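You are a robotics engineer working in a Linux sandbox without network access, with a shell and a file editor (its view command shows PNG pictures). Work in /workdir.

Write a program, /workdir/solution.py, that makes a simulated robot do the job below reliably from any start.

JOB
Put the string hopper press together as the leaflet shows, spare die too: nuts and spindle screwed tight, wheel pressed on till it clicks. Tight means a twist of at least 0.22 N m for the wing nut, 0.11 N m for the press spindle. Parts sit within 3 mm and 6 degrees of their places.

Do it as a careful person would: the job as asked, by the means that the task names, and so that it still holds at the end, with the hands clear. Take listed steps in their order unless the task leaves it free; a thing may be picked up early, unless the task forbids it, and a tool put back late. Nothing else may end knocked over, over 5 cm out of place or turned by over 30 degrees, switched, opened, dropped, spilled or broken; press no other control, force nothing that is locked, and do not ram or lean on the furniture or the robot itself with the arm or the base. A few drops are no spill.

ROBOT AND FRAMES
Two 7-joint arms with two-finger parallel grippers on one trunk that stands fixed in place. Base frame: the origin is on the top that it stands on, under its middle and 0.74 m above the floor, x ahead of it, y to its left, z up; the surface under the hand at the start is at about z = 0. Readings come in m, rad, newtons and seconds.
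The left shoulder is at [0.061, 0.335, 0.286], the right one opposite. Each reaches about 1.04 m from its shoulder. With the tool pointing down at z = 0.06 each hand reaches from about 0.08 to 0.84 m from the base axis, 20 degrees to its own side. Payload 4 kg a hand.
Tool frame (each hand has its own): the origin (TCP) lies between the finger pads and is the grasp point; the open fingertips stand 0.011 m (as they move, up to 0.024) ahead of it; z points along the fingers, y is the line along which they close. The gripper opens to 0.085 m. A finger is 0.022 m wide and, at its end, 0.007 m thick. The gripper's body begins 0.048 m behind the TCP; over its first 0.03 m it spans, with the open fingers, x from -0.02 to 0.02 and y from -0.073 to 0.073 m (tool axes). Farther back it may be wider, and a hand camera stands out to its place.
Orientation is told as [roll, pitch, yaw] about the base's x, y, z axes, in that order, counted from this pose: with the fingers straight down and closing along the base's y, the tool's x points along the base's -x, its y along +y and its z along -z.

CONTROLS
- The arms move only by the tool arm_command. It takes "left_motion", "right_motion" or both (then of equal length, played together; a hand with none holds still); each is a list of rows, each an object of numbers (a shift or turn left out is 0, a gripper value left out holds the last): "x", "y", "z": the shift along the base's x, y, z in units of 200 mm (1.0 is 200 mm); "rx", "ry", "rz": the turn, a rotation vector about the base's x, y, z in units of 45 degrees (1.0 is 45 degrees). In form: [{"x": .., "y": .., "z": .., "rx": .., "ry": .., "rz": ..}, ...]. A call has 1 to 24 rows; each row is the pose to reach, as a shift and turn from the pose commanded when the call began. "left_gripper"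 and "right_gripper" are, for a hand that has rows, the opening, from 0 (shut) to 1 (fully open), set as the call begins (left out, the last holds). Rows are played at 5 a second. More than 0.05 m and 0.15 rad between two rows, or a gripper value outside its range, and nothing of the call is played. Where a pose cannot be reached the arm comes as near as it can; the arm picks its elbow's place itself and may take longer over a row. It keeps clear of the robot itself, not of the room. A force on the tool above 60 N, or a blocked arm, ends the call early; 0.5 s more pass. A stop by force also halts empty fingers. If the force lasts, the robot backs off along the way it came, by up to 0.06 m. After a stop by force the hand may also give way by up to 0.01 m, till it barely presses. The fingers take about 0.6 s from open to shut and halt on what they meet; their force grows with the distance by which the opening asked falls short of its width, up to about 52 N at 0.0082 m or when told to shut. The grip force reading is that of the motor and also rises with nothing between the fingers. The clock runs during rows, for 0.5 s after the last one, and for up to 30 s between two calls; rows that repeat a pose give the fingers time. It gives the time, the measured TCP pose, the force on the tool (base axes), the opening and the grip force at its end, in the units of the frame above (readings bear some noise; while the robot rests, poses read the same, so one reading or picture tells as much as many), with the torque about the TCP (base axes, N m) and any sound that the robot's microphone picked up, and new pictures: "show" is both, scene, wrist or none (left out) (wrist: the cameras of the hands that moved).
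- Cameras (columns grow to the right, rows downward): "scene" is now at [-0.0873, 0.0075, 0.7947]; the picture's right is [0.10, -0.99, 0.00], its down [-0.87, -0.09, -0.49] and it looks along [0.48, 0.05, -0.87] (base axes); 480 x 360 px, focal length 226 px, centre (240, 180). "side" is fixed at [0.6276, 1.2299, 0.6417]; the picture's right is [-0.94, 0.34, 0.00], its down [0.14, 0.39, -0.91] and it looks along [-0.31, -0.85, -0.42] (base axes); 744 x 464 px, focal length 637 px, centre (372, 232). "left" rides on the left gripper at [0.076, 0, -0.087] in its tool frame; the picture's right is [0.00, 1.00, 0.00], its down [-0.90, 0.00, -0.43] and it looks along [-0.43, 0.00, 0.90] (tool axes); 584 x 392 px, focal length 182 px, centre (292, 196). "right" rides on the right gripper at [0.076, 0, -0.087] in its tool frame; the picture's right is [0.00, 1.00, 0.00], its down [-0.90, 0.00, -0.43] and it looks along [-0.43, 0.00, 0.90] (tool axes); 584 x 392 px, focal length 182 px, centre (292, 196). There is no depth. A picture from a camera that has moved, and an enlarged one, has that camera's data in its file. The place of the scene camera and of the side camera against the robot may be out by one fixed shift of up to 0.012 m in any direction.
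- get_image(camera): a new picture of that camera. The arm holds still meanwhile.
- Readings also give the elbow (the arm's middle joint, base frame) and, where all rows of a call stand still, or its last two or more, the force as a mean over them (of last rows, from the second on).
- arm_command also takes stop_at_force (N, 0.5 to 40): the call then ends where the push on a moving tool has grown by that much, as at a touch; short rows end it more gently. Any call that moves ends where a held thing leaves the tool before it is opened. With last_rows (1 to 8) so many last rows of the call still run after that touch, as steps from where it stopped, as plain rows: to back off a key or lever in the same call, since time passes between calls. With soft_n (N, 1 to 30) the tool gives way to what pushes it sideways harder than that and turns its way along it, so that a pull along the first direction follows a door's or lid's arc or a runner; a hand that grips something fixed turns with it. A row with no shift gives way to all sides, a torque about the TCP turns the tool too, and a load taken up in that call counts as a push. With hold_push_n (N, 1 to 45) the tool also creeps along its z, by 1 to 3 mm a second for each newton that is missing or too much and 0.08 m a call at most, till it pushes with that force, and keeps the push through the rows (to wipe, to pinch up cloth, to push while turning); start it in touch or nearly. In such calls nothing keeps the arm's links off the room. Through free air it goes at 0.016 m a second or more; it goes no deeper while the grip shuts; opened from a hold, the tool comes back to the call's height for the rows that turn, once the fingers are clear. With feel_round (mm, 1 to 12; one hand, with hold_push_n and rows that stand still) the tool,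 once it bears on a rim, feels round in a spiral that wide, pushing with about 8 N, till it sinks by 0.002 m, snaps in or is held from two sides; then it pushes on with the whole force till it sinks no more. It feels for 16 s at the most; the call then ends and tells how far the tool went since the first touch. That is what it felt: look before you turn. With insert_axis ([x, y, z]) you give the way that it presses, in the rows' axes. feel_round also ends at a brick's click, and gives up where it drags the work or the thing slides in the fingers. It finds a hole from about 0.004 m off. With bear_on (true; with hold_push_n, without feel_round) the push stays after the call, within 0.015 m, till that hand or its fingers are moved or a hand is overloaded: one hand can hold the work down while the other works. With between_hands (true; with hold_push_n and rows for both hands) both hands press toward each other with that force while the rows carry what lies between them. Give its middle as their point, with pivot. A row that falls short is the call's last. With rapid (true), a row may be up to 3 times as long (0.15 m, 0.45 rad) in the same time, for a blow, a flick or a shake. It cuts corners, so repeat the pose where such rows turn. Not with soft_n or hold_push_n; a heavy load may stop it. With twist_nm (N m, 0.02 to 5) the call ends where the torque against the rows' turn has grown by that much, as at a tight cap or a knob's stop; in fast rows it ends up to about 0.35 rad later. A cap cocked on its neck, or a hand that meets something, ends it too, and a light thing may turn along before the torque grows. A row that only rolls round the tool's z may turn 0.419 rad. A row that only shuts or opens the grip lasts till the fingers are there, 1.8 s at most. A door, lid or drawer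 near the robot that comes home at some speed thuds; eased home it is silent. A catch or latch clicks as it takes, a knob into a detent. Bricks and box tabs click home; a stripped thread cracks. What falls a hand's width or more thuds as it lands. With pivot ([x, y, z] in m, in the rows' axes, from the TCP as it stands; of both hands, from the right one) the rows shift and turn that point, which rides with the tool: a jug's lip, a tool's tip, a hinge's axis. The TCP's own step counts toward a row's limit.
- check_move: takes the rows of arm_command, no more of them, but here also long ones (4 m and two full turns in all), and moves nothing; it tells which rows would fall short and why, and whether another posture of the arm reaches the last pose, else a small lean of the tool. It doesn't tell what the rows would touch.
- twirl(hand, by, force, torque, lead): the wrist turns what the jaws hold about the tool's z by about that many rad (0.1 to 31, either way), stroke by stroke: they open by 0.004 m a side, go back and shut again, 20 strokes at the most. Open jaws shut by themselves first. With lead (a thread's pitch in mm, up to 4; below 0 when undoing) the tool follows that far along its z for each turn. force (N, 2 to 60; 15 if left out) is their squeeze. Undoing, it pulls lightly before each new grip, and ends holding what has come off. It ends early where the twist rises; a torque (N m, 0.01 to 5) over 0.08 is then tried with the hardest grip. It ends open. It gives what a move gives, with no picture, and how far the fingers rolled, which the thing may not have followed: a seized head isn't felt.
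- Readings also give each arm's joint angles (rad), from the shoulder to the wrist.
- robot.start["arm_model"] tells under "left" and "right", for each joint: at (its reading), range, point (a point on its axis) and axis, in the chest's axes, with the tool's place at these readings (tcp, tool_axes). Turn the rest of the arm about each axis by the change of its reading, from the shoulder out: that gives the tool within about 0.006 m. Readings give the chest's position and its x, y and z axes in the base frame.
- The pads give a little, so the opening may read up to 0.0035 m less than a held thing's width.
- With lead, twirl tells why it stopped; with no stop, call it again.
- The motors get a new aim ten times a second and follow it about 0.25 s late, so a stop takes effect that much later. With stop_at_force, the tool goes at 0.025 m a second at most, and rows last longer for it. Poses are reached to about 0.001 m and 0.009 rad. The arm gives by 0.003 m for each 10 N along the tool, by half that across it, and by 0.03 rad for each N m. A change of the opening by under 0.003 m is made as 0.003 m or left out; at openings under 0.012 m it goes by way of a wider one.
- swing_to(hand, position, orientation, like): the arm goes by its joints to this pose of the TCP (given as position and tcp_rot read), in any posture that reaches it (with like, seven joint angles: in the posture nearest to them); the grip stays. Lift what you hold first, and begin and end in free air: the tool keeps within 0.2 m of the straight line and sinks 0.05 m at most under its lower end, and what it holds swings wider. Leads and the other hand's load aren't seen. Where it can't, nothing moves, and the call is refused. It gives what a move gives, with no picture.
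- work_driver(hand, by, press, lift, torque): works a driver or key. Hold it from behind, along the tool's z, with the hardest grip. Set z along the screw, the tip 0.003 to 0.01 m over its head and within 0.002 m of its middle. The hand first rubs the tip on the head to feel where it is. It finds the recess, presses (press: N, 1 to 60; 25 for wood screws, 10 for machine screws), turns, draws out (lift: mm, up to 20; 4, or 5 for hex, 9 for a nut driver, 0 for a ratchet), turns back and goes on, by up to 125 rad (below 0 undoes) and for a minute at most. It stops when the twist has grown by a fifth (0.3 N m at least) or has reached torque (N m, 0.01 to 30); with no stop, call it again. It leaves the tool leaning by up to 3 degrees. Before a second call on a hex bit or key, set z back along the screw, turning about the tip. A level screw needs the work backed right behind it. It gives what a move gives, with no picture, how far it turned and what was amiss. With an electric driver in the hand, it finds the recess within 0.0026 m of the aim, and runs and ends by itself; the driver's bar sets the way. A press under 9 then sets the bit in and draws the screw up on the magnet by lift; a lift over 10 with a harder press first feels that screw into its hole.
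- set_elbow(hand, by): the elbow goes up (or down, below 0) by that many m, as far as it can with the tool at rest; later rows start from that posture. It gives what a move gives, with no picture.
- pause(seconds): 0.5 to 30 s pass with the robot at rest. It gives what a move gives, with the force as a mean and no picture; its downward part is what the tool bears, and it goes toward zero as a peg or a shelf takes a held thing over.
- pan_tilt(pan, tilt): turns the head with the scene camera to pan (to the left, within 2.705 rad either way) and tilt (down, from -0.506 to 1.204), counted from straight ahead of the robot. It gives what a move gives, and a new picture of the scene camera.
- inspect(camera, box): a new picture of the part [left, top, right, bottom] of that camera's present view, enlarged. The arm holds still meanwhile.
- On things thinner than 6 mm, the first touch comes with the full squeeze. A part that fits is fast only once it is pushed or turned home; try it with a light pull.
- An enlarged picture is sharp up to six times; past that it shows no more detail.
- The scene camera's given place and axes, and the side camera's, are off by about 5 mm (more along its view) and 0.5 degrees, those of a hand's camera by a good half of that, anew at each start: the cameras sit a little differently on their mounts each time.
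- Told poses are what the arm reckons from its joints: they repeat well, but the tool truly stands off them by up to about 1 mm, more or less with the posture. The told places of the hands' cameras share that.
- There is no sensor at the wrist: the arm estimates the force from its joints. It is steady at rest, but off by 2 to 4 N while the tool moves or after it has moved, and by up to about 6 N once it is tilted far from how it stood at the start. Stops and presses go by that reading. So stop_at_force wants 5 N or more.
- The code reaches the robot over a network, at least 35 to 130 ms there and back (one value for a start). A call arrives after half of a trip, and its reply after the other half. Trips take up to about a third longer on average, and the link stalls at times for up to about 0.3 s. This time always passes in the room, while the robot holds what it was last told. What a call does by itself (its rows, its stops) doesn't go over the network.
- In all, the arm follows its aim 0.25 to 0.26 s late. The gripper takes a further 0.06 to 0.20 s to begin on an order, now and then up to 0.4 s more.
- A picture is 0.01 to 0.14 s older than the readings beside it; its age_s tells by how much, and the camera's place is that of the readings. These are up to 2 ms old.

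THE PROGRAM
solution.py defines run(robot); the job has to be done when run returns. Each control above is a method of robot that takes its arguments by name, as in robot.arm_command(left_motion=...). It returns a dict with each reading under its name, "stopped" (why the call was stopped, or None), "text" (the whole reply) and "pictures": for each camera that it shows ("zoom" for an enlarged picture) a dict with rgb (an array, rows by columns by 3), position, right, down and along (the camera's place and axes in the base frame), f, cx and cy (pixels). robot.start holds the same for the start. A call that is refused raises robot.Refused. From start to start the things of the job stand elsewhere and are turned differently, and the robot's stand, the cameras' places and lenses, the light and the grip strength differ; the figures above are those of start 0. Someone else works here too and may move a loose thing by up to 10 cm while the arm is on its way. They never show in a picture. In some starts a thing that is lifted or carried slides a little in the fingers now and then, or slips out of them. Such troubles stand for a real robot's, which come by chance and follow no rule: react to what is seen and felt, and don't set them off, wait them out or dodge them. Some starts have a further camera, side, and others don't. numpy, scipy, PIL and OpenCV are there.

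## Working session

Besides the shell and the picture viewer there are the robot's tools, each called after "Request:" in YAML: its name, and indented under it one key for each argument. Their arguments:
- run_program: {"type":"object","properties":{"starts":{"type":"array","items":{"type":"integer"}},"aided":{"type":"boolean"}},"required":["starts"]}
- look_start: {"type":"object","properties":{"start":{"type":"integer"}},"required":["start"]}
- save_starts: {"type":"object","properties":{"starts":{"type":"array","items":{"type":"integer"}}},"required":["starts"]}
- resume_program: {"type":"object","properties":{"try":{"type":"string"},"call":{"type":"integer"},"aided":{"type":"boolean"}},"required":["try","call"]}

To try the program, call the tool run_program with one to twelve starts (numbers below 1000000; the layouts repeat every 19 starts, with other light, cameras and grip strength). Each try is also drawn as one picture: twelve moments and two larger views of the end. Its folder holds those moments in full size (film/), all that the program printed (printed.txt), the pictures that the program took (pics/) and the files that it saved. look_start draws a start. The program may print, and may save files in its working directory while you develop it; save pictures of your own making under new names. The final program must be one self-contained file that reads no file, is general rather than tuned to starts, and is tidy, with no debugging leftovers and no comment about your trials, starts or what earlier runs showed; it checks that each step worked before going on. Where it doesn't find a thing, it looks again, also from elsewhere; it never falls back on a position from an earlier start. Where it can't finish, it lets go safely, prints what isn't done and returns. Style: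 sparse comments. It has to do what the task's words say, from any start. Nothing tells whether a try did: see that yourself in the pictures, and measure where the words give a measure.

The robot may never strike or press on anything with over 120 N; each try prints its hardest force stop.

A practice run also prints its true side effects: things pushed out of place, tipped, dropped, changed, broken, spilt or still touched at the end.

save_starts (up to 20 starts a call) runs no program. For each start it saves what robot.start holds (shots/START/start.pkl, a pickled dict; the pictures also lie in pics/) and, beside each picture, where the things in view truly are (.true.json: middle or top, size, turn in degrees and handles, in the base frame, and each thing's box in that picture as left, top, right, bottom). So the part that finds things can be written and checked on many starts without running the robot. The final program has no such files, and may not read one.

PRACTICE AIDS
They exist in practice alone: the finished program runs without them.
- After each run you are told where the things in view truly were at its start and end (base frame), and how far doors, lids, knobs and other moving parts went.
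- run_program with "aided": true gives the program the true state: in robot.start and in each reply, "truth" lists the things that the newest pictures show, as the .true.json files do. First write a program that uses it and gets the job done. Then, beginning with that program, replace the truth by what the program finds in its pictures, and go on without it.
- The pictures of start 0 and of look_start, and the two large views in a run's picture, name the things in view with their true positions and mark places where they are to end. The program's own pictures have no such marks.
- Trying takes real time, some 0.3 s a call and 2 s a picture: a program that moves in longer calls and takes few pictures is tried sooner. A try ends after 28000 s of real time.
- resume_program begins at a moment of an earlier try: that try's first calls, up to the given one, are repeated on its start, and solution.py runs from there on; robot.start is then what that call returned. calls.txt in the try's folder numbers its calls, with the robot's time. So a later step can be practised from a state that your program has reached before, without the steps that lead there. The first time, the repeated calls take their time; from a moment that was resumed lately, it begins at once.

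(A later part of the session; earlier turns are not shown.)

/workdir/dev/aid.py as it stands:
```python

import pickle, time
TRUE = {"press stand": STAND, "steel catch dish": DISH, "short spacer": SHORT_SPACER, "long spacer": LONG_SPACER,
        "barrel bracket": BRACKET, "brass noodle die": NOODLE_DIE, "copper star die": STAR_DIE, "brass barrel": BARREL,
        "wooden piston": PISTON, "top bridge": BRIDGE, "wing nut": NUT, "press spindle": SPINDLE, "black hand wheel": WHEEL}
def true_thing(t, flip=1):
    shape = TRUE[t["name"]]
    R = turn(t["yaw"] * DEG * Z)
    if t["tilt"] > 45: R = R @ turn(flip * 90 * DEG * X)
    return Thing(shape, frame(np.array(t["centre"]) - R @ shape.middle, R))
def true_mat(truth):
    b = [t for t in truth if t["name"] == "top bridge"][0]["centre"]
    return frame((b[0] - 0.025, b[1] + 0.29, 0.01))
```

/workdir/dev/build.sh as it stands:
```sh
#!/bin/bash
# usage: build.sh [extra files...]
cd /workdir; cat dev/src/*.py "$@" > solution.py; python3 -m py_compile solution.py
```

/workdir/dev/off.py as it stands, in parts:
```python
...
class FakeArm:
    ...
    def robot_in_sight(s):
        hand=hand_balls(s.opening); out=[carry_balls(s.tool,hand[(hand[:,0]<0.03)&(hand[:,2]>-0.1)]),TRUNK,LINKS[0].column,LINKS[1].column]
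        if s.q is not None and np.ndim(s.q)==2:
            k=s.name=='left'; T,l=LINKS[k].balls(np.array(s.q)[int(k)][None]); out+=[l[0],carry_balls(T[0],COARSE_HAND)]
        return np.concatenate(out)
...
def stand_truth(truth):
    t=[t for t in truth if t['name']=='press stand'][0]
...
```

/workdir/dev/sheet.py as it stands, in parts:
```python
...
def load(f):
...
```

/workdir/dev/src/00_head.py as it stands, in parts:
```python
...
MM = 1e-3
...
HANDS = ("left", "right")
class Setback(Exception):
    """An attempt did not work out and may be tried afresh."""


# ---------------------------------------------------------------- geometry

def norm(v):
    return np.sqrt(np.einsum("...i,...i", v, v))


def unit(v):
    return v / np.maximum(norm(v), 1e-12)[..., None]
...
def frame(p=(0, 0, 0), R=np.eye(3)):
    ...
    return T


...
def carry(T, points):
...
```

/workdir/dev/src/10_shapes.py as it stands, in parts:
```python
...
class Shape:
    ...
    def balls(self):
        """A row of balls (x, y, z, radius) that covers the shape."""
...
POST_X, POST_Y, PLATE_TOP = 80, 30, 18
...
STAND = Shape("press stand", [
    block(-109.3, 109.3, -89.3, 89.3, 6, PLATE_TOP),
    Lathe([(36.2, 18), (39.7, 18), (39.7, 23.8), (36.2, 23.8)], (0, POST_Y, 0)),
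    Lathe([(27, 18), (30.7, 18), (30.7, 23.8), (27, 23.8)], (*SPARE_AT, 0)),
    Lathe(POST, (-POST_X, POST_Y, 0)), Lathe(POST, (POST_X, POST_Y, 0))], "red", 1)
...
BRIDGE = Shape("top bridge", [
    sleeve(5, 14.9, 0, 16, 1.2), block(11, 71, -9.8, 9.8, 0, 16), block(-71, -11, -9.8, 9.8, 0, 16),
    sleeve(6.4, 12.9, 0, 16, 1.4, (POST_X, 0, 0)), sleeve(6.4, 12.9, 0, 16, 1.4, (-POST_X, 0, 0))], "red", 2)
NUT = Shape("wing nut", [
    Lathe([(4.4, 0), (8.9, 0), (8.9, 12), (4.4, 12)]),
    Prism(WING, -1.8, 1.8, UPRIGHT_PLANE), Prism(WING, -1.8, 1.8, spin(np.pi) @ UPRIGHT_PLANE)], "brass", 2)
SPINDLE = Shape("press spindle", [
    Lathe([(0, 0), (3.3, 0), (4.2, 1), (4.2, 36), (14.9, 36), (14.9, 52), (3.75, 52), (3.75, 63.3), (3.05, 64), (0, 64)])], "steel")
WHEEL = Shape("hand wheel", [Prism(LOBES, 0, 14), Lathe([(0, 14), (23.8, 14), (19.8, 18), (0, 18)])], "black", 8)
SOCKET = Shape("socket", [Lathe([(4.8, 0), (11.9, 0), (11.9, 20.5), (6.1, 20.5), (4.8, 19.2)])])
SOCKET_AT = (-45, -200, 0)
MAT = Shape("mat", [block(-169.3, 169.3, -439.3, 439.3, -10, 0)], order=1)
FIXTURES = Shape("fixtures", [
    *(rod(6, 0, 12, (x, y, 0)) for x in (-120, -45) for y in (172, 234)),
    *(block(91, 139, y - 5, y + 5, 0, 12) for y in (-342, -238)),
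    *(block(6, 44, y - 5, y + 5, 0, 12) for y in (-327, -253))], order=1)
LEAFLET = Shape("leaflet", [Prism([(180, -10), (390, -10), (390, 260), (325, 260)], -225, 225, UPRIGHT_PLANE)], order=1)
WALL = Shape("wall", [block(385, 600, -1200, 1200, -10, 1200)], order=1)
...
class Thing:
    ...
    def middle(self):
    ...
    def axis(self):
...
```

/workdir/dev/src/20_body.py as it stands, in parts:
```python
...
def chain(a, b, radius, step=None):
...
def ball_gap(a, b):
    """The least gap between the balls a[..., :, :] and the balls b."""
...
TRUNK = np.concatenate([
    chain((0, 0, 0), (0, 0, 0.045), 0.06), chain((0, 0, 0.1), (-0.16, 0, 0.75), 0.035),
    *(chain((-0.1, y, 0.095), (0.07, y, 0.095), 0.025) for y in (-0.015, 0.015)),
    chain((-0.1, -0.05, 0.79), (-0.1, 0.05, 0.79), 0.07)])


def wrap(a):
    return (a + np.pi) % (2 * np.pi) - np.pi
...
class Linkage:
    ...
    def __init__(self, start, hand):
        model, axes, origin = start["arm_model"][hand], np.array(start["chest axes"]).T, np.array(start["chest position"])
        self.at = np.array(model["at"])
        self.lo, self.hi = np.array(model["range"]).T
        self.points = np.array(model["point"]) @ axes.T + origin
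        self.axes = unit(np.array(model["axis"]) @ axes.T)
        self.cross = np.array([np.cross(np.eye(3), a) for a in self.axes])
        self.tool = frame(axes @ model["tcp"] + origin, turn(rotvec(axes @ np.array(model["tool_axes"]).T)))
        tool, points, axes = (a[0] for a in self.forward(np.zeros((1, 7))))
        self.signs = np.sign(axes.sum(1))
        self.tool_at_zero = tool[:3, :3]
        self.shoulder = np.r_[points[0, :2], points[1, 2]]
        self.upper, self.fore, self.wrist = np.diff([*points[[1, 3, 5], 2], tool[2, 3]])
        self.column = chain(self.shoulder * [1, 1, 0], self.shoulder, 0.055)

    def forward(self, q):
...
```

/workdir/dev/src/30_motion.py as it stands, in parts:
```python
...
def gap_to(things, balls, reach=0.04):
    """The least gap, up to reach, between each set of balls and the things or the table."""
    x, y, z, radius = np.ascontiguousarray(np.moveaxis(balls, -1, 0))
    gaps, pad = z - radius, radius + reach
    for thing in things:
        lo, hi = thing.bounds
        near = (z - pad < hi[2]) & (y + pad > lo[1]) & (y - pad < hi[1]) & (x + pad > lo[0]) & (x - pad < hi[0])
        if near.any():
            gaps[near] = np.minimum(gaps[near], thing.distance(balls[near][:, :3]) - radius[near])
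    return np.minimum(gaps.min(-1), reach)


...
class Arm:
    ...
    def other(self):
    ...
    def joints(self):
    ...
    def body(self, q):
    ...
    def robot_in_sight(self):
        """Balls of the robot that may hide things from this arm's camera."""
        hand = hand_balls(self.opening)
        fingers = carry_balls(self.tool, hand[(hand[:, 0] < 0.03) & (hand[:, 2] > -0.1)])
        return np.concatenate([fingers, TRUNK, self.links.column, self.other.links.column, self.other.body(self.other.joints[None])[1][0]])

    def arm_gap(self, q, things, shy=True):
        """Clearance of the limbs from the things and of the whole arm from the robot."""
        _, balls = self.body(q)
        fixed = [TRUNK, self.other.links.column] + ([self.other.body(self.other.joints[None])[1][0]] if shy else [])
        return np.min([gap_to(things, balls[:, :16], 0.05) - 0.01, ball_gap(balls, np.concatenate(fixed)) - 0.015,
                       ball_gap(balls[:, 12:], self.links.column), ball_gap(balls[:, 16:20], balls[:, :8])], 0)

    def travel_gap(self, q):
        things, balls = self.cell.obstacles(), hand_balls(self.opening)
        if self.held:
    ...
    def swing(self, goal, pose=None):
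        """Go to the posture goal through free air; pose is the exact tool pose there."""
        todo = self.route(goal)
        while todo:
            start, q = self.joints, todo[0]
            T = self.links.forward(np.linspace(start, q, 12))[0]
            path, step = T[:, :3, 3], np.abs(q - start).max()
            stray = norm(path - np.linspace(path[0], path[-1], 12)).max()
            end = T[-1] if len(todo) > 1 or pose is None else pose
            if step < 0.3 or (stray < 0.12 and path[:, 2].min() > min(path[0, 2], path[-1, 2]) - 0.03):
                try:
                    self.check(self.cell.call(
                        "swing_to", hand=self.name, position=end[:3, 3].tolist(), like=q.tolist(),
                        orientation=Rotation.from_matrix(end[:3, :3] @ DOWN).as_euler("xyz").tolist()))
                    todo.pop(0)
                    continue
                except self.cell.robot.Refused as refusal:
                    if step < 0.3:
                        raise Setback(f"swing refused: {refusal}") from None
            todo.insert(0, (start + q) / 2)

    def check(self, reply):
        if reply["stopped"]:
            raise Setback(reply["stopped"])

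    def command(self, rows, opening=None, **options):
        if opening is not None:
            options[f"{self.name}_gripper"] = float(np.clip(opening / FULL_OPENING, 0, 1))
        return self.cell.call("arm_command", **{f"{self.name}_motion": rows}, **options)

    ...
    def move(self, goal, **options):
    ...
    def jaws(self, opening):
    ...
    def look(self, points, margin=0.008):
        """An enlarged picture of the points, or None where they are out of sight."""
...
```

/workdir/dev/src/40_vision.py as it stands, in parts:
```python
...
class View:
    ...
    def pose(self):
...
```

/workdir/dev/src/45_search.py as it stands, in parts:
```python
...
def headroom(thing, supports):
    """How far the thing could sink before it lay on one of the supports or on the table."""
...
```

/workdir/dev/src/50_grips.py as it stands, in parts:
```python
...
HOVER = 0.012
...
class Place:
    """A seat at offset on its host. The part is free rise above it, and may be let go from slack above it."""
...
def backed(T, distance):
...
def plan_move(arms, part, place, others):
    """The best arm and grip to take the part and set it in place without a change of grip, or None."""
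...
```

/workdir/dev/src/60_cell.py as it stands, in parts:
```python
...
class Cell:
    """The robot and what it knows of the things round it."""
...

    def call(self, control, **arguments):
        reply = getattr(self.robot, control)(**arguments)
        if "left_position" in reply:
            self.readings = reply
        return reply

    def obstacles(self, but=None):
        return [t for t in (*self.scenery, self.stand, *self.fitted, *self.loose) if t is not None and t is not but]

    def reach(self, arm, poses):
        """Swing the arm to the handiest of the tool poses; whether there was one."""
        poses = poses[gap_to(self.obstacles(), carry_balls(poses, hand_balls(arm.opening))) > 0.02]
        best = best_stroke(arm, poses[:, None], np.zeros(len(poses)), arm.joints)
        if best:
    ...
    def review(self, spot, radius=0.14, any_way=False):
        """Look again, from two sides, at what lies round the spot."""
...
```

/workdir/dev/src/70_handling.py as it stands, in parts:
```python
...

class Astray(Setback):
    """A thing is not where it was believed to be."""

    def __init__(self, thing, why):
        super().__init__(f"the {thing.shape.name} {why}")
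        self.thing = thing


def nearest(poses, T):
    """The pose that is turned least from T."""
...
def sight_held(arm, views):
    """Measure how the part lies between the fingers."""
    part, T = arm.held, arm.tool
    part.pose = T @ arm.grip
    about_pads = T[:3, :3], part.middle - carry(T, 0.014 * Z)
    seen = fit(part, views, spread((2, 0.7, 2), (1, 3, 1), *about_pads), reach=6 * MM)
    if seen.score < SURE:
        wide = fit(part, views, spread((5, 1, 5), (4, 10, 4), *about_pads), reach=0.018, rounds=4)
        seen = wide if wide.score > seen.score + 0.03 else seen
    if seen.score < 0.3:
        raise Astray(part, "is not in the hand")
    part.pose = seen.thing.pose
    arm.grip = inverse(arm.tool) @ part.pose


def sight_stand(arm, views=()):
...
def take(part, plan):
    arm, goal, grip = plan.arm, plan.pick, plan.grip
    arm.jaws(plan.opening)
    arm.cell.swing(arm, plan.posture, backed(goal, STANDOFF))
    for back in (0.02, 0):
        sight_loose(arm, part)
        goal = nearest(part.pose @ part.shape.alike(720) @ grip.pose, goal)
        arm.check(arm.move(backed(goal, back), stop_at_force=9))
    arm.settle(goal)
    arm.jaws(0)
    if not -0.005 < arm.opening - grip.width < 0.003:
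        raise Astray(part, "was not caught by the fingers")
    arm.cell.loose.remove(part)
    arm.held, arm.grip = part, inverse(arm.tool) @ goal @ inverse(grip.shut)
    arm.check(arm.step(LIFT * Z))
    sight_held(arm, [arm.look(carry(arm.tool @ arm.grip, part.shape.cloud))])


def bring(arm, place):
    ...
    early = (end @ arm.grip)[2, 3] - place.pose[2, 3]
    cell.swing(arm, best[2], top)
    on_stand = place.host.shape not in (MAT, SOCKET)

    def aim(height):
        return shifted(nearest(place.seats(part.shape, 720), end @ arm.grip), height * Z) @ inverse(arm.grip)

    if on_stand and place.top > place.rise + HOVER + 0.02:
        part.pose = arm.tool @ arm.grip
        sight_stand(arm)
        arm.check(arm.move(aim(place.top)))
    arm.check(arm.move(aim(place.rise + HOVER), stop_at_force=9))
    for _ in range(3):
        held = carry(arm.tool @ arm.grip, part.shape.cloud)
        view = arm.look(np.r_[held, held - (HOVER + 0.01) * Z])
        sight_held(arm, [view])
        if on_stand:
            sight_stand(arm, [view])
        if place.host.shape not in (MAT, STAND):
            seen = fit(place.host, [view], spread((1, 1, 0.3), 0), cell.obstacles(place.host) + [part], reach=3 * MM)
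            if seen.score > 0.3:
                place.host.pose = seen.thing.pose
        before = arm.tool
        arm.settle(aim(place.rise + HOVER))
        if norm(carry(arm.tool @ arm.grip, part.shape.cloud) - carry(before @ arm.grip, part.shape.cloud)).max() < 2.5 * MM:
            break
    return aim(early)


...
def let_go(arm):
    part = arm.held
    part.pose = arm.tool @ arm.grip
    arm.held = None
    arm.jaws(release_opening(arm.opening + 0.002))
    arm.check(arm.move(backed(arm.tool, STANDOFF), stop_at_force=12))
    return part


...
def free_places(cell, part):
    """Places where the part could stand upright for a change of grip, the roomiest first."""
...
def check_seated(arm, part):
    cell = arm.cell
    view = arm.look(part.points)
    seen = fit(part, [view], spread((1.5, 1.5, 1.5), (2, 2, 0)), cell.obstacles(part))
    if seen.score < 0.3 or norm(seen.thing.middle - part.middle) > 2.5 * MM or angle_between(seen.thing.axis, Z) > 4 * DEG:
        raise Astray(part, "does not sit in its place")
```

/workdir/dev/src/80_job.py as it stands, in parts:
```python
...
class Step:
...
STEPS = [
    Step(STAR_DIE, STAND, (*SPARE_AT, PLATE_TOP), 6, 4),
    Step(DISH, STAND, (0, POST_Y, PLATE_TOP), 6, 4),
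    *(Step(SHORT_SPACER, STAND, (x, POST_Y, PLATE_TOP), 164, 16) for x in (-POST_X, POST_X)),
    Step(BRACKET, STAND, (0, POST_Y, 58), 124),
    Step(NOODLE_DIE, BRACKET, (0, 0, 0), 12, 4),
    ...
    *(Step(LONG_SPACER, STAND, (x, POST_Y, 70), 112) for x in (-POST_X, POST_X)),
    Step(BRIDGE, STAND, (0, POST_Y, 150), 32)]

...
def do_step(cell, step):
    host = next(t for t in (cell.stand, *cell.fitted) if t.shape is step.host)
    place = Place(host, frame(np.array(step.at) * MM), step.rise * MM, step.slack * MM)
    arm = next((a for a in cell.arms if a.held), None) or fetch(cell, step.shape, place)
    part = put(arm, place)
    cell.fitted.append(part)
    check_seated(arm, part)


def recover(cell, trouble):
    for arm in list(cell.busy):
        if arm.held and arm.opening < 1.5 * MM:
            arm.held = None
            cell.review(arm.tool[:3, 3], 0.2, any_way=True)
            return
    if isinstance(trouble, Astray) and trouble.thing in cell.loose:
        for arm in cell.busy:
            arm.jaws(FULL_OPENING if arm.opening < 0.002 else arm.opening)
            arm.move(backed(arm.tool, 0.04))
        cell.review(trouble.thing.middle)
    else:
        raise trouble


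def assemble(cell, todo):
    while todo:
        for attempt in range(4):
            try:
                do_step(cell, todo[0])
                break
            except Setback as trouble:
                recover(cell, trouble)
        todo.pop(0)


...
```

```bash
cd /workdir; ls shots shots/0 shots/0/pics; cat > dev/plans.py <<'EOF'
exec(open('/workdir/dev/off.py').read()); exec(open('/workdir/dev/aid.py').read())
def truth_of(n):
    out={}
    for f in glob.glob(f'/workdir/shots/{n}/**/*.true.json',recursive=True):
        d=json.load(open(f)); d=d if isinstance(d,list) else next(v for v in d.values() if isinstance(v,list))
        for t in d: out[(t['name'],tuple(t['centre']))]=t
    return [t for t in out.values() if t['name'] in TRUE]
def make_cell(n,flip=1):
    class R: start=pickle.load(open(f'/workdir/shots/{n}/start.pkl','rb'))
    cell=Cell(R()); truth=truth_of(n)
    cell.mat=Thing(MAT,true_mat(truth)); cell.stand=stand_truth(truth); cell.socket=Thing(SOCKET,cell.mat.pose@frame(np.array(SOCKET_AT)*MM))
    cell.scenery=[cell.mat,cell.socket,*(Thing(s,cell.mat.pose) for s in (FIXTURES,LEAFLET,WALL))]
    cell.loose=[true_thing(t,flip) for t in truth if t['name']!='press stand']
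    for p in cell.loose: p.pose[2,3]-=headroom(p,cell.scenery)
    return cell
if __name__=='__main__':
  for n in map(int,sys.argv[1:]):
    cell=make_cell(n); out=[]
    for step in STEPS:
        host=next((t for t in (cell.stand,*cell.fitted) if t.shape is step.host),None)
        place=Place(host,frame(np.array(step.at)*MM),step.rise*MM,step.slack*MM,*getattr(step,'extra',()))
        parts=[p for p in cell.loose if p.shape is step.shape]; tag=''
        if not parts: out.append('unseen '+step.shape.name); cell.fitted.append(Thing(step.shape,place.pose)); continue
        plans=[(pl,p) for p in parts for pl in [plan_move(cell.arms,p,place,cell.obstacles(p))] if pl]
        part=parts[0]
        if not plans:
            for part in parts:
                pl=next(((r,pl) for r in free_places(cell,part) for pl in [plan_move(cell.arms,part,r,cell.obstacles(part))] if pl),None)
                if pl: break
            if pl:
                part.pose=pl[0].pose; tag='%.1f+'%pl[1].cost
                plans=[(pl,part) for pl in [plan_move(cell.arms,part,place,cell.obstacles(part))] if pl]
        if plans: pl,part=min(plans,key=lambda p:p[0].cost); out.append(tag+'%.1f'%pl.cost+pl.arm.name[0])
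        else: out.append(f'[{tag}FAIL {part.shape.name} {part.middle.round(2)} {part.axis.round(1)}]')
        cell.loose.remove(part); part.pose=place.pose; cell.fitted.append(part)
    print(n,' '.join(out),flush=True)
EOF
(python3 dev/plans.py $(seq 0 9) > /tmp/a.txt 2>&1 & python3 dev/plans.py $(seq 10 18) > /tmp/b.txt 2>&1; wait); cat /tmp/a.txt /tmp/b.txt
```

```text
shots:
0
1
10
11
12
13
14
15
16
17
18
2
3
4
5
6
7
8
9

shots/0:
pics
start.pkl

shots/0/pics:
000_left.json
000_left.png
000_left.true.json
000_right.json
000_right.png
000_right.true.json
000_scene.json
000_scene.png
000_scene.true.json
000_side.json
000_side.png
000_side.true.json
0 1.8l 1.9l 1.7l [FAIL short spacer [0.1  0.08 0.01] [ 1.  -0.1  0. ]] 1.4r [2.2+FAIL noodle die [0.18 0.42 0.02] [0. 0. 1.]] 3.6r 1.2l 1.0l [FAIL long spacer [ 0.09 -0.07  0.01] [-1.  0.  0.]] 1.3l
1 1.9l 2.2l 1.2l 1.8l 0.9r [FAIL noodle die [0.16 0.29 0.01] [0. 0. 1.]] 0.6l 1.1l 0.7l 1.5l 1.1r
2 1.7l 2.0l 1.3l 1.8l 0.9r 2.4r 0.6l 1.1l 1.3l 1.4l 1.2r
3 1.3l 2.1l 1.3l 1.5l 0.8r [FAIL noodle die [0.16 0.38 0.01] [0. 0. 1.]] 0.6l 1.1l 0.9r 2.7r 1.1r
4 1.4l 2.9l 1.4l 1.4l 0.9r 2.9l 0.5l 1.0l 1.1l 1.2l 1.1r
5 1.1l 2.0l 3.5l [FAIL short spacer [0.12 0.25 0.02] [0. 0. 1.]] 0.8r [2.2+FAIL noodle die [0.18 0.43 0.02] [0. 0. 1.]] 0.8l 1.1l 0.9r 2.1+1.2l 1.4l
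6 1.6l 2.1l 1.3l 1.9l 0.8r 3.0l 0.5l 1.0l 0.8l 1.1l 1.2r
7 1.3l 2.1l 1.4l 2.8l 1.1r 2.2r 0.6l 1.0l 0.7l 1.3l 1.3r
8 1.3l 2.0l 1.9l 1.3l 0.9r 2.9l 0.7l 1.1l 0.9r 1.2l 1.1r
9 2.3l 3.7l 1.6l 2.9l 0.9r [FAIL noodle die [0.16 0.3  0.02] [0. 0. 1.]] 0.7l 1.2l 0.8l 1.5l 1.3l
10 2.1l 2.9l 3.0l [FAIL short spacer [0.16 0.04 0.01] [1.  0.1 0. ]] 0.7r 2.5l 1.1l 1.6l 0.8l 0.8r 1.1r
11 1.6l 2.2l 1.3l 1.5l 1.2r 2.1r 2.4l 1.2l 0.7l 1.6l 1.2r
12 1.3l 2.1l 1.3l 1.5l 0.9r 3.3r 0.7l 1.1l 0.7l 1.0l 1.2r
13 1.2l 3.3l 1.6r 2.0l 1.2r 1.8+3.1l 0.7l 1.2l 0.9l 1.2r 1.1r
14 1.9l 2.0l 2.0l 2.6l 1.4r [FAIL noodle die [0.17 0.31 0.02] [0. 0. 1.]] 0.6l 1.2l 0.7l 1.2l 1.4r
15 0.9l 2.5l 2.2l [FAIL short spacer [ 0.14 -0.    0.02] [0. 0. 1.]] 0.7r 2.0r 0.7l 1.0l 0.8l 1.1l 1.0r
16 1.1l 2.9l 1.5l 1.9r 0.8r 3.0l 0.7l 1.1l 1.0l 1.8l 1.0r
17 1.1l 3.5l 1.7l 1.8l 0.9r 2.9l 0.8l 1.0l 0.8l 0.9l 1.3r
18 1.7l 3.4l 1.4l 1.5l 1.4r [FAIL noodle die [0.16 0.36 0.02] [0. 0. 1.]] 0.8l 1.3l 1.3l [FAIL long spacer [ 0.12 -0.01  0.04] [0. 0. 1.]] 1.6l
```

```bash
cd /workdir; python3 - <<'EOF'
def sub(p,a,b,n=1):
    s=open(p).read(); assert a in s,(p,a); open(p,'w').write(s.replace(a,b))
p='dev/src/30_motion.py'
sub(p,'''        _, balls = self.body(q)
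        fixed = [TRUNK, self.other.links.column] + ([self.other.body(self.other.joints[None])[1][0]] if shy else [])
        return np.min([gap_to(things, balls[:, :16], 0.05) - 0.01, ball_gap(balls, np.concatenate(fixed)) - 0.015,
                       ball_gap(balls[:, 12:], self.links.column), ball_gap(balls[:, 16:20], balls[:, :8])], 0)
''','''        _, balls = self.body(q)
        gaps = [gap_to(things, balls[:, :16], 0.05) - 0.01, ball_gap(balls[:, :16], np.r_[TRUNK, self.other.links.column]) - 0.015,
                ball_gap(balls[:, 12:16], self.links.column), ball_gap(balls[:, 16:20], balls[:, :8])]
        if shy:
            gaps.append(ball_gap(balls, self.other.body(self.other.joints[None])[1][0][4:]) - 0.015)
        return np.min(gaps, 0)
''')
sub(p,"""of the limbs from the things and of the whole arm from the robot.""","""of the limbs from the things and the robot, and if shy of the whole arm from the other one.""")
sub(p,'''    for thing in things:
        lo, hi = thing.bounds
''','''    near = x - pad < BODY[:, 0].max() + BODY[:, 3].max()
    if near.any():
        gaps[near] = np.minimum(gaps[near], (cdist(balls[near][:, :3], BODY[:, :3]) - BODY[:, 3]).min(1) - radius[near])
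    for thing in things:
        lo, hi = thing.bounds
''')
EOF
python3 - <<'EOF'
import pickle,numpy as np
for n in range(19):
    s=pickle.load(open(f'/workdir/shots/{n}/start.pkl','rb')); print(n,s['chest position'],s['arm_model']['left']['point'][0],s['arm_model']['right']['point'][0],np.round(s['chest axes'],3)[0])
EOF
```

```text
0 [-0.0001, 0.0, 0.2859] [0.06, 0.33, -0.1283] [0.06, -0.33, -0.1283] [1. 0. 0.]
1 [-0.0001, -0.0, 0.2858] [0.06, 0.33, -0.1283] [0.06, -0.33, -0.1283] [1. 0. 0.]
2 [0.0002, 0.0002, 0.2857] [0.06, 0.33, -0.1283] [0.06, -0.33, -0.1283] [1. 0. 0.]
3 [-0.0001, 0.0, 0.286] [0.06, 0.33, -0.1283] [0.06, -0.33, -0.1283] [1. 0. 0.]
4 [-0.0002, -0.0, 0.2857] [0.06, 0.33, -0.1283] [0.06, -0.33, -0.1283] [1. 0. 0.]
5 [-0.0, 0.0001, 0.2858] [0.06, 0.33, -0.1283] [0.06, -0.33, -0.1283] [1. 0. 0.]
6 [0.0001, 0.0, 0.2858] [0.06, 0.33, -0.1283] [0.06, -0.33, -0.1283] [1. 0. 0.]
7 [-0.0001, -0.0001, 0.2858] [0.06, 0.33, -0.1283] [0.06, -0.33, -0.1283] [1. 0. 0.]
8 [0.0, -0.0002, 0.2858] [0.06, 0.33, -0.1283] [0.06, -0.33, -0.1283] [1. 0. 0.]
9 [-0.0, 0.0002, 0.2858] [0.06, 0.33, -0.1283] [0.06, -0.33, -0.1283] [1. 0. 0.]
10 [0.0001, 0.0, 0.2859] [0.06, 0.33, -0.1283] [0.06, -0.33, -0.1283] [1. 0. 0.]
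11 [0.0001, 0.0001, 0.2857] [0.06, 0.33, -0.1283] [0.06, -0.33, -0.1283] [1. 0. 0.]
12 [-0.0001, 0.0, 0.2859] [0.06, 0.33, -0.1283] [0.06, -0.33, -0.1283] [1. 0. 0.]
13 [-0.0, -0.0, 0.2858] [0.06, 0.33, -0.1283] [0.06, -0.33, -0.1283] [1. 0. 0.]
14 [0.0002, 0.0001, 0.2857] [0.06, 0.33, -0.1283] [0.06, -0.33, -0.1283] [1. 0. 0.]
15 [0.0001, 0.0003, 0.286] [0.06, 0.33, -0.1283] [0.06, -0.33, -0.1283] [1. 0. 0.]
16 [0.0002, 0.0001, 0.2858] [0.06, 0.33, -0.1283] [0.06, -0.33, -0.1283] [1. 0. 0.]
17 [0.0001, -0.0001, 0.2859] [0.06, 0.33, -0.1283] [0.06, -0.33, -0.1283] [1. 0. 0.]
18 [0.0001, -0.0001, 0.2858] [0.06, 0.33, -0.1283] [0.06, -0.33, -0.1283] [1. 0. 0.]
```

```bash
cd /workdir; python3 - <<'EOF'
def sub(p,a,b,n=1):
    s=open(p).read(); assert a in s,(p,a); open(p,'w').write(s.replace(a,b))
p='dev/src/20_body.py'
sub(p,'''    chain((-0.1, -0.05, 0.79), (-0.1, 0.05, 0.79), 0.07)])
''','''    chain((-0.1, -0.05, 0.79), (-0.1, 0.05, 0.79), 0.07)])
COLUMNS = {hand: chain((0.06, y, 0), (0.06, y, 0.286), 0.053, 0.03) for hand, y in zip(HANDS, (0.33, -0.33))}
BODY = np.concatenate([TRUNK, *COLUMNS.values()])
''')
sub(p,'''        self.column = chain(self.shoulder * [1, 1, 0], self.shoulder, 0.055)
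''','')
p='dev/src/30_motion.py'
sub(p,"[fingers, TRUNK, self.links.column, self.other.links.column, self.other.body","[fingers, BODY, self.other.body")
sub(p,'''        gaps = [gap_to(things, balls[:, :16], 0.05) - 0.01, ball_gap(balls[:, :16], np.r_[TRUNK, self.other.links.column]) - 0.015,
                ball_gap(balls[:, 12:16], self.links.column), ball_gap(balls[:, 16:20], balls[:, :8])]''','''        gaps = [gap_to(things, balls[:, 3:16], 0.05) - 0.01, ball_gap(balls[:, 16:20], balls[:, :8])]''')
sub(p,"""of the limbs from the things and the robot, and if shy of the whole arm from the other one.""","""of the limbs from the things and the own hand, and if shy of the whole arm from the other one.""")
sub(p,"and the things or the table.","and the things, the table or the robot's body.")
sub('dev/off.py',"TRUNK,LINKS[0].column,LINKS[1].column]","BODY]")
EOF
(python3 dev/plans.py 0 1 3 5 > /tmp/a.txt 2>&1 & python3 dev/plans.py 9 10 14 15 18 > /tmp/b.txt 2>&1; wait); cat /tmp/a.txt /tmp/b.txt
```

```text
0 1.8l 1.9l 1.7l 2.6l 1.4r 3.3r 3.5r 1.2l 1.0l 2.6l 1.3l
1 1.9l 2.2l 1.2l 1.8l 0.9r 2.9r 0.6l 1.1l 0.7l 1.5r 1.1r
3 1.3l 2.1l 1.3l 1.5l 0.8r 4.3r 0.6l 1.1l 0.9r 2.7r 1.1r
5 1.1l 2.0l 2.0l 3.5l 0.8r 4.1r 0.8l 1.1l 0.7r 0.7r 1.4l
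9 2.3l 2.8l 1.6l 1.9l 0.9r 3.4r 0.7l 1.2l 0.8l 1.5l 1.3l
10 2.1l 2.9l 3.0r 3.0l 0.7r 2.5l 1.1l 1.6l 0.8l 0.8r 1.1r
14 1.9l 2.0l 1.8l 2.6l 1.4r 3.4r 0.6l 1.2l 0.7l 1.2l 1.4r
15 0.9l 2.5l 1.2l 2.3l 0.7r 2.0r 0.7l 1.0l 0.8l 1.1l 1.0r
18 1.7l 2.3l 1.4l 1.5l 1.4r 4.0r 0.8l 1.3l 1.1l 1.2l 1.6l
```

```bash
cd /workdir; python3 - <<'EOF'
def sub(p,a,b,n=1):
    s=open(p).read(); assert a in s,(p,a); open(p,'w').write(s.replace(a,b))
p='dev/src/00_head.py'
sub(p,'''afresh."""
''','''afresh."""


class Astray(Setback):
    """A thing is not where it was believed to be."""

    def __init__(self, thing, why):
        super().__init__(f"the {thing.shape.name} {why}")
        self.thing = thing
''')
p='dev/src/70_handling.py'
sub(p,'''class Astray(Setback):
    """A thing is not where it was believed to be."""

    def __init__(self, thing, why):
        super().__init__(f"the {thing.shape.name} {why}")
        self.thing = thing


''','')
p='dev/src/30_motion.py'
sub(p,'''                    self.check(self.cell.call(
''','''                    self.check(self.call(
''')
sub(p,'''    def check(self, reply):''','''    def call(self, control, **arguments):
        reply = self.cell.call(control, **arguments)
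        if self.held:
            self.held.pose = self.tool @ self.grip
            if "left the tool" in (reply["stopped"] or ""):
                self.lose()
        return reply

    def lose(self):
        part, self.held = self.held, None
        raise Astray(part, "slipped out of the fingers")

    def check(self, reply):''')
sub(p,'''return self.cell.call("arm_command",''','''return self.call("arm_command",''')
p='dev/src/70_handling.py'
sub(p,"    part.pose = T @ arm.grip\n    about_pads","    about_pads")
sub(p,"arm.look(carry(arm.tool @ arm.grip, part.shape.cloud))","arm.look(part.points)")
sub(p,"        part.pose = arm.tool @ arm.grip\n        sight_stand(arm)","        sight_stand(arm)")
sub(p,'''        held = carry(arm.tool @ arm.grip, part.shape.cloud)
        view = arm.look(np.r_[held, held - (HOVER + 0.01) * Z])''','''        view = arm.look(np.r_[part.points, part.points - (HOVER + 0.01) * Z])''')
sub(p,'''        before = arm.tool
''','''        before = part.points
''')
sub(p,"norm(carry(arm.tool @ arm.grip, part.shape.cloud) - carry(before @ arm.grip, part.shape.cloud)).max()","norm(part.points - before).max()")
sub(p,'''    part = arm.held
    part.pose = arm.tool @ arm.grip
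    arm.held = None
''','''    part, arm.held = arm.held, None
''')
p='dev/src/80_job.py'
s=open(p).read(); a=s.index('def recover'); b=s.index('def assemble')
s=s[:a]+'''def recover(cell, trouble):
    thing = getattr(trouble, "thing", None)
    if thing is None or thing is cell.stand or thing in cell.fitted or any(a.held for a in cell.arms):
        raise trouble
    if thing in cell.loose:
        for arm in cell.busy:
            arm.jaws(max(arm.opening, 0.03))
            arm.move(backed(arm.tool, 0.04))
    cell.review(thing.middle, 0.16, any_way=thing not in cell.loose)


'''+s[b:]
s=s.replace('''    Step(BRIDGE, STAND, (0, POST_Y, 150), 32)]''','''    Step(BRIDGE, STAND, (0, POST_Y, 150), 32),
    *(Step(NUT, STAND, (x, POST_Y, 166), 16) for x in (-POST_X, POST_X)),
    Step(SPINDLE, BRIDGE, (0, 0, -10), 26),
    Step(WHEEL, SPINDLE, (0, 0, 52), 12)]''')
s=s.replace('''    arm = next((a''','''    if step.shape is NUT: raise RuntimeError("so far")
    arm = next((a''')
open(p,'w').write(s)
EOF
dev/build.sh dev/trace.py
```

```text
(no output)
```

Request:
run_program:
  starts: [0,1]

```text
start 0: the program ran to its end; ended at 287 s after 180 calls; force stops 0; side effects: none; picture: runs/012_start0/film.png
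truly, at the start (base frame, m): press stand middle [0.31, 0.015, 0.101], turned -90.0 degrees; steel catch dish middle [0.464, 0.447, 0.02], turned -99.0 degrees; short spacer middle [0.098, 0.084, 0.01], turned 82.0 degrees; long spacer middle [0.18, 0.269, 0.05], turned 3.0 degrees; short spacer middle [0.235, 0.442, 0.03], turned -13.0 degrees; long spacer middle [0.088, -0.067, 0.01], turned -91.0 degrees; barrel bracket middle [0.425, -0.275, 0.028], turned -90.0 degrees; brass noodle die middle [0.169, 0.406, 0.019], turned 12.0 degrees; copper star die middle [0.307, 0.408, 0.019], turned -132.0 degrees; brass barrel middle [0.56, 0.32, 0.025], turned -92.0 degrees; wooden piston middle [0.331, 0.22, 0.036], turned 171.0 degrees; top bridge middle [0.335, -0.275, 0.03], turned -90.0 degrees; wing nut middle [0.215, -0.369, 0.019], turned -102.0 degrees; wing nut middle [0.233, -0.131, 0.019], turned -81.0 degrees; press spindle middle [0.167, 0.012, 0.025], turned 21.0 degrees; black hand wheel middle [0.122, -0.213, 0.015], turned 163.0 degrees
truly, at the end (base frame, m): press stand middle [0.31, 0.015, 0.101], turned -90.0 degrees; steel catch dish middle [0.34, 0.016, 0.038], turned -175.0 degrees; short spacer middle [0.34, -0.065, 0.048], turned 38.0 degrees; long spacer middle [0.18, 0.269, 0.05], turned 3.0 degrees; short spacer middle [0.34, 0.095, 0.048], turned -98.0 degrees; long spacer middle [0.088, -0.067, 0.01], turned -91.0 degrees; barrel bracket middle [0.34, 0.015, 0.074], turned -90.0 degrees; brass noodle die middle [0.34, 0.016, 0.077], turned 11.0 degrees; copper star die middle [0.26, 0.075, 0.037], turned 94.0 degrees; brass barrel middle [0.56, 0.32, 0.025], turned -92.0 degrees; wooden piston middle [0.331, 0.22, 0.036], turned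 171.0 degrees; top bridge middle [0.335, -0.275, 0.03], turned -90.0 degrees; wing nut middle [0.215, -0.369, 0.019], turned -102.0 degrees; wing nut middle [0.233, -0.131, 0.019], turned -81.0 degrees; press spindle middle [0.167, 0.012, 0.025], turned 21.0 degrees; black hand wheel middle [0.122, -0.213, 0.015], turned 163.0 degrees
<run_path>.Setback: the barrel cannot be taken where it lies

start 1: the program ran to its end; ended at 187 s after 126 calls; force stops 0; side effects: pr short1 is still touched; picture: runs/012_start1/film.png
truly, at the start (base frame, m): press stand middle [0.36, -0.035, 0.101], turned -90.0 degrees; steel catch dish middle [0.495, 0.349, 0.02], turned 100.0 degrees; short spacer middle [0.175, 0.154, 0.02], turned -145.0 degrees; long spacer middle [0.174, 0.361, 0.04], turned -146.0 degrees; short spacer middle [0.251, 0.349, 0.03], turned -160.0 degrees; long spacer middle [0.204, -0.023, 0.05], turned -154.0 degrees; barrel bracket middle [0.475, -0.325, 0.028], turned -90.0 degrees; brass noodle die middle [0.162, 0.292, 0.009], turned -87.0 degrees; copper star die middle [0.338, 0.368, 0.019], turned 146.0 degrees; brass barrel middle [0.428, 0.236, 0.041], turned 112.0 degrees; wooden piston middle [0.4, 0.161, 0.036], turned 89.0 degrees; top bridge middle [0.385, -0.325, 0.03], turned -90.0 degrees; wing nut middle [0.148, -0.223, 0.009], turned -19.0 degrees; wing nut middle [0.167, -0.169, 0.009], turned 60.0 degrees; press spindle middle [0.312, -0.422, 0.025], turned -23.0 degrees; black hand wheel middle [0.241, -0.34, 0.019], turned -52.0 degrees
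truly, at the end (base frame, m): press stand middle [0.36, -0.035, 0.101], turned -90.0 degrees; steel catch dish middle [0.391, -0.034, 0.038], turned 39.0 degrees; short spacer middle [0.175, 0.154, 0.02], turned -145.0 degrees; long spacer middle [0.174, 0.361, 0.04], turned -146.0 degrees; short spacer middle [0.39, 0.043, 0.224], turned 78.0 degrees; long spacer middle [0.204, -0.023, 0.05], turned -154.0 degrees; barrel bracket middle [0.475, -0.325, 0.028], turned -90.0 degrees; brass noodle die middle [0.162, 0.292, 0.009], turned -87.0 degrees; copper star die middle [0.309, 0.026, 0.037], turned 57.0 degrees; brass barrel middle [0.428, 0.236, 0.041], turned 112.0 degrees; wooden piston middle [0.4, 0.161, 0.036], turned 89.0 degrees; top bridge middle [0.385, -0.325, 0.03], turned -90.0 degrees; wing nut middle [0.148, -0.223, 0.009], turned -19.0 degrees; wing nut middle [0.167, -0.169, 0.009], turned 60.0 degrees; press spindle middle [0.312, -0.422, 0.025], turned -23.0 degrees; black hand wheel middle [0.241, -0.34, 0.019], turned -52.0 degrees
<run_path>.Astray: the press stand is not where it was seen
```

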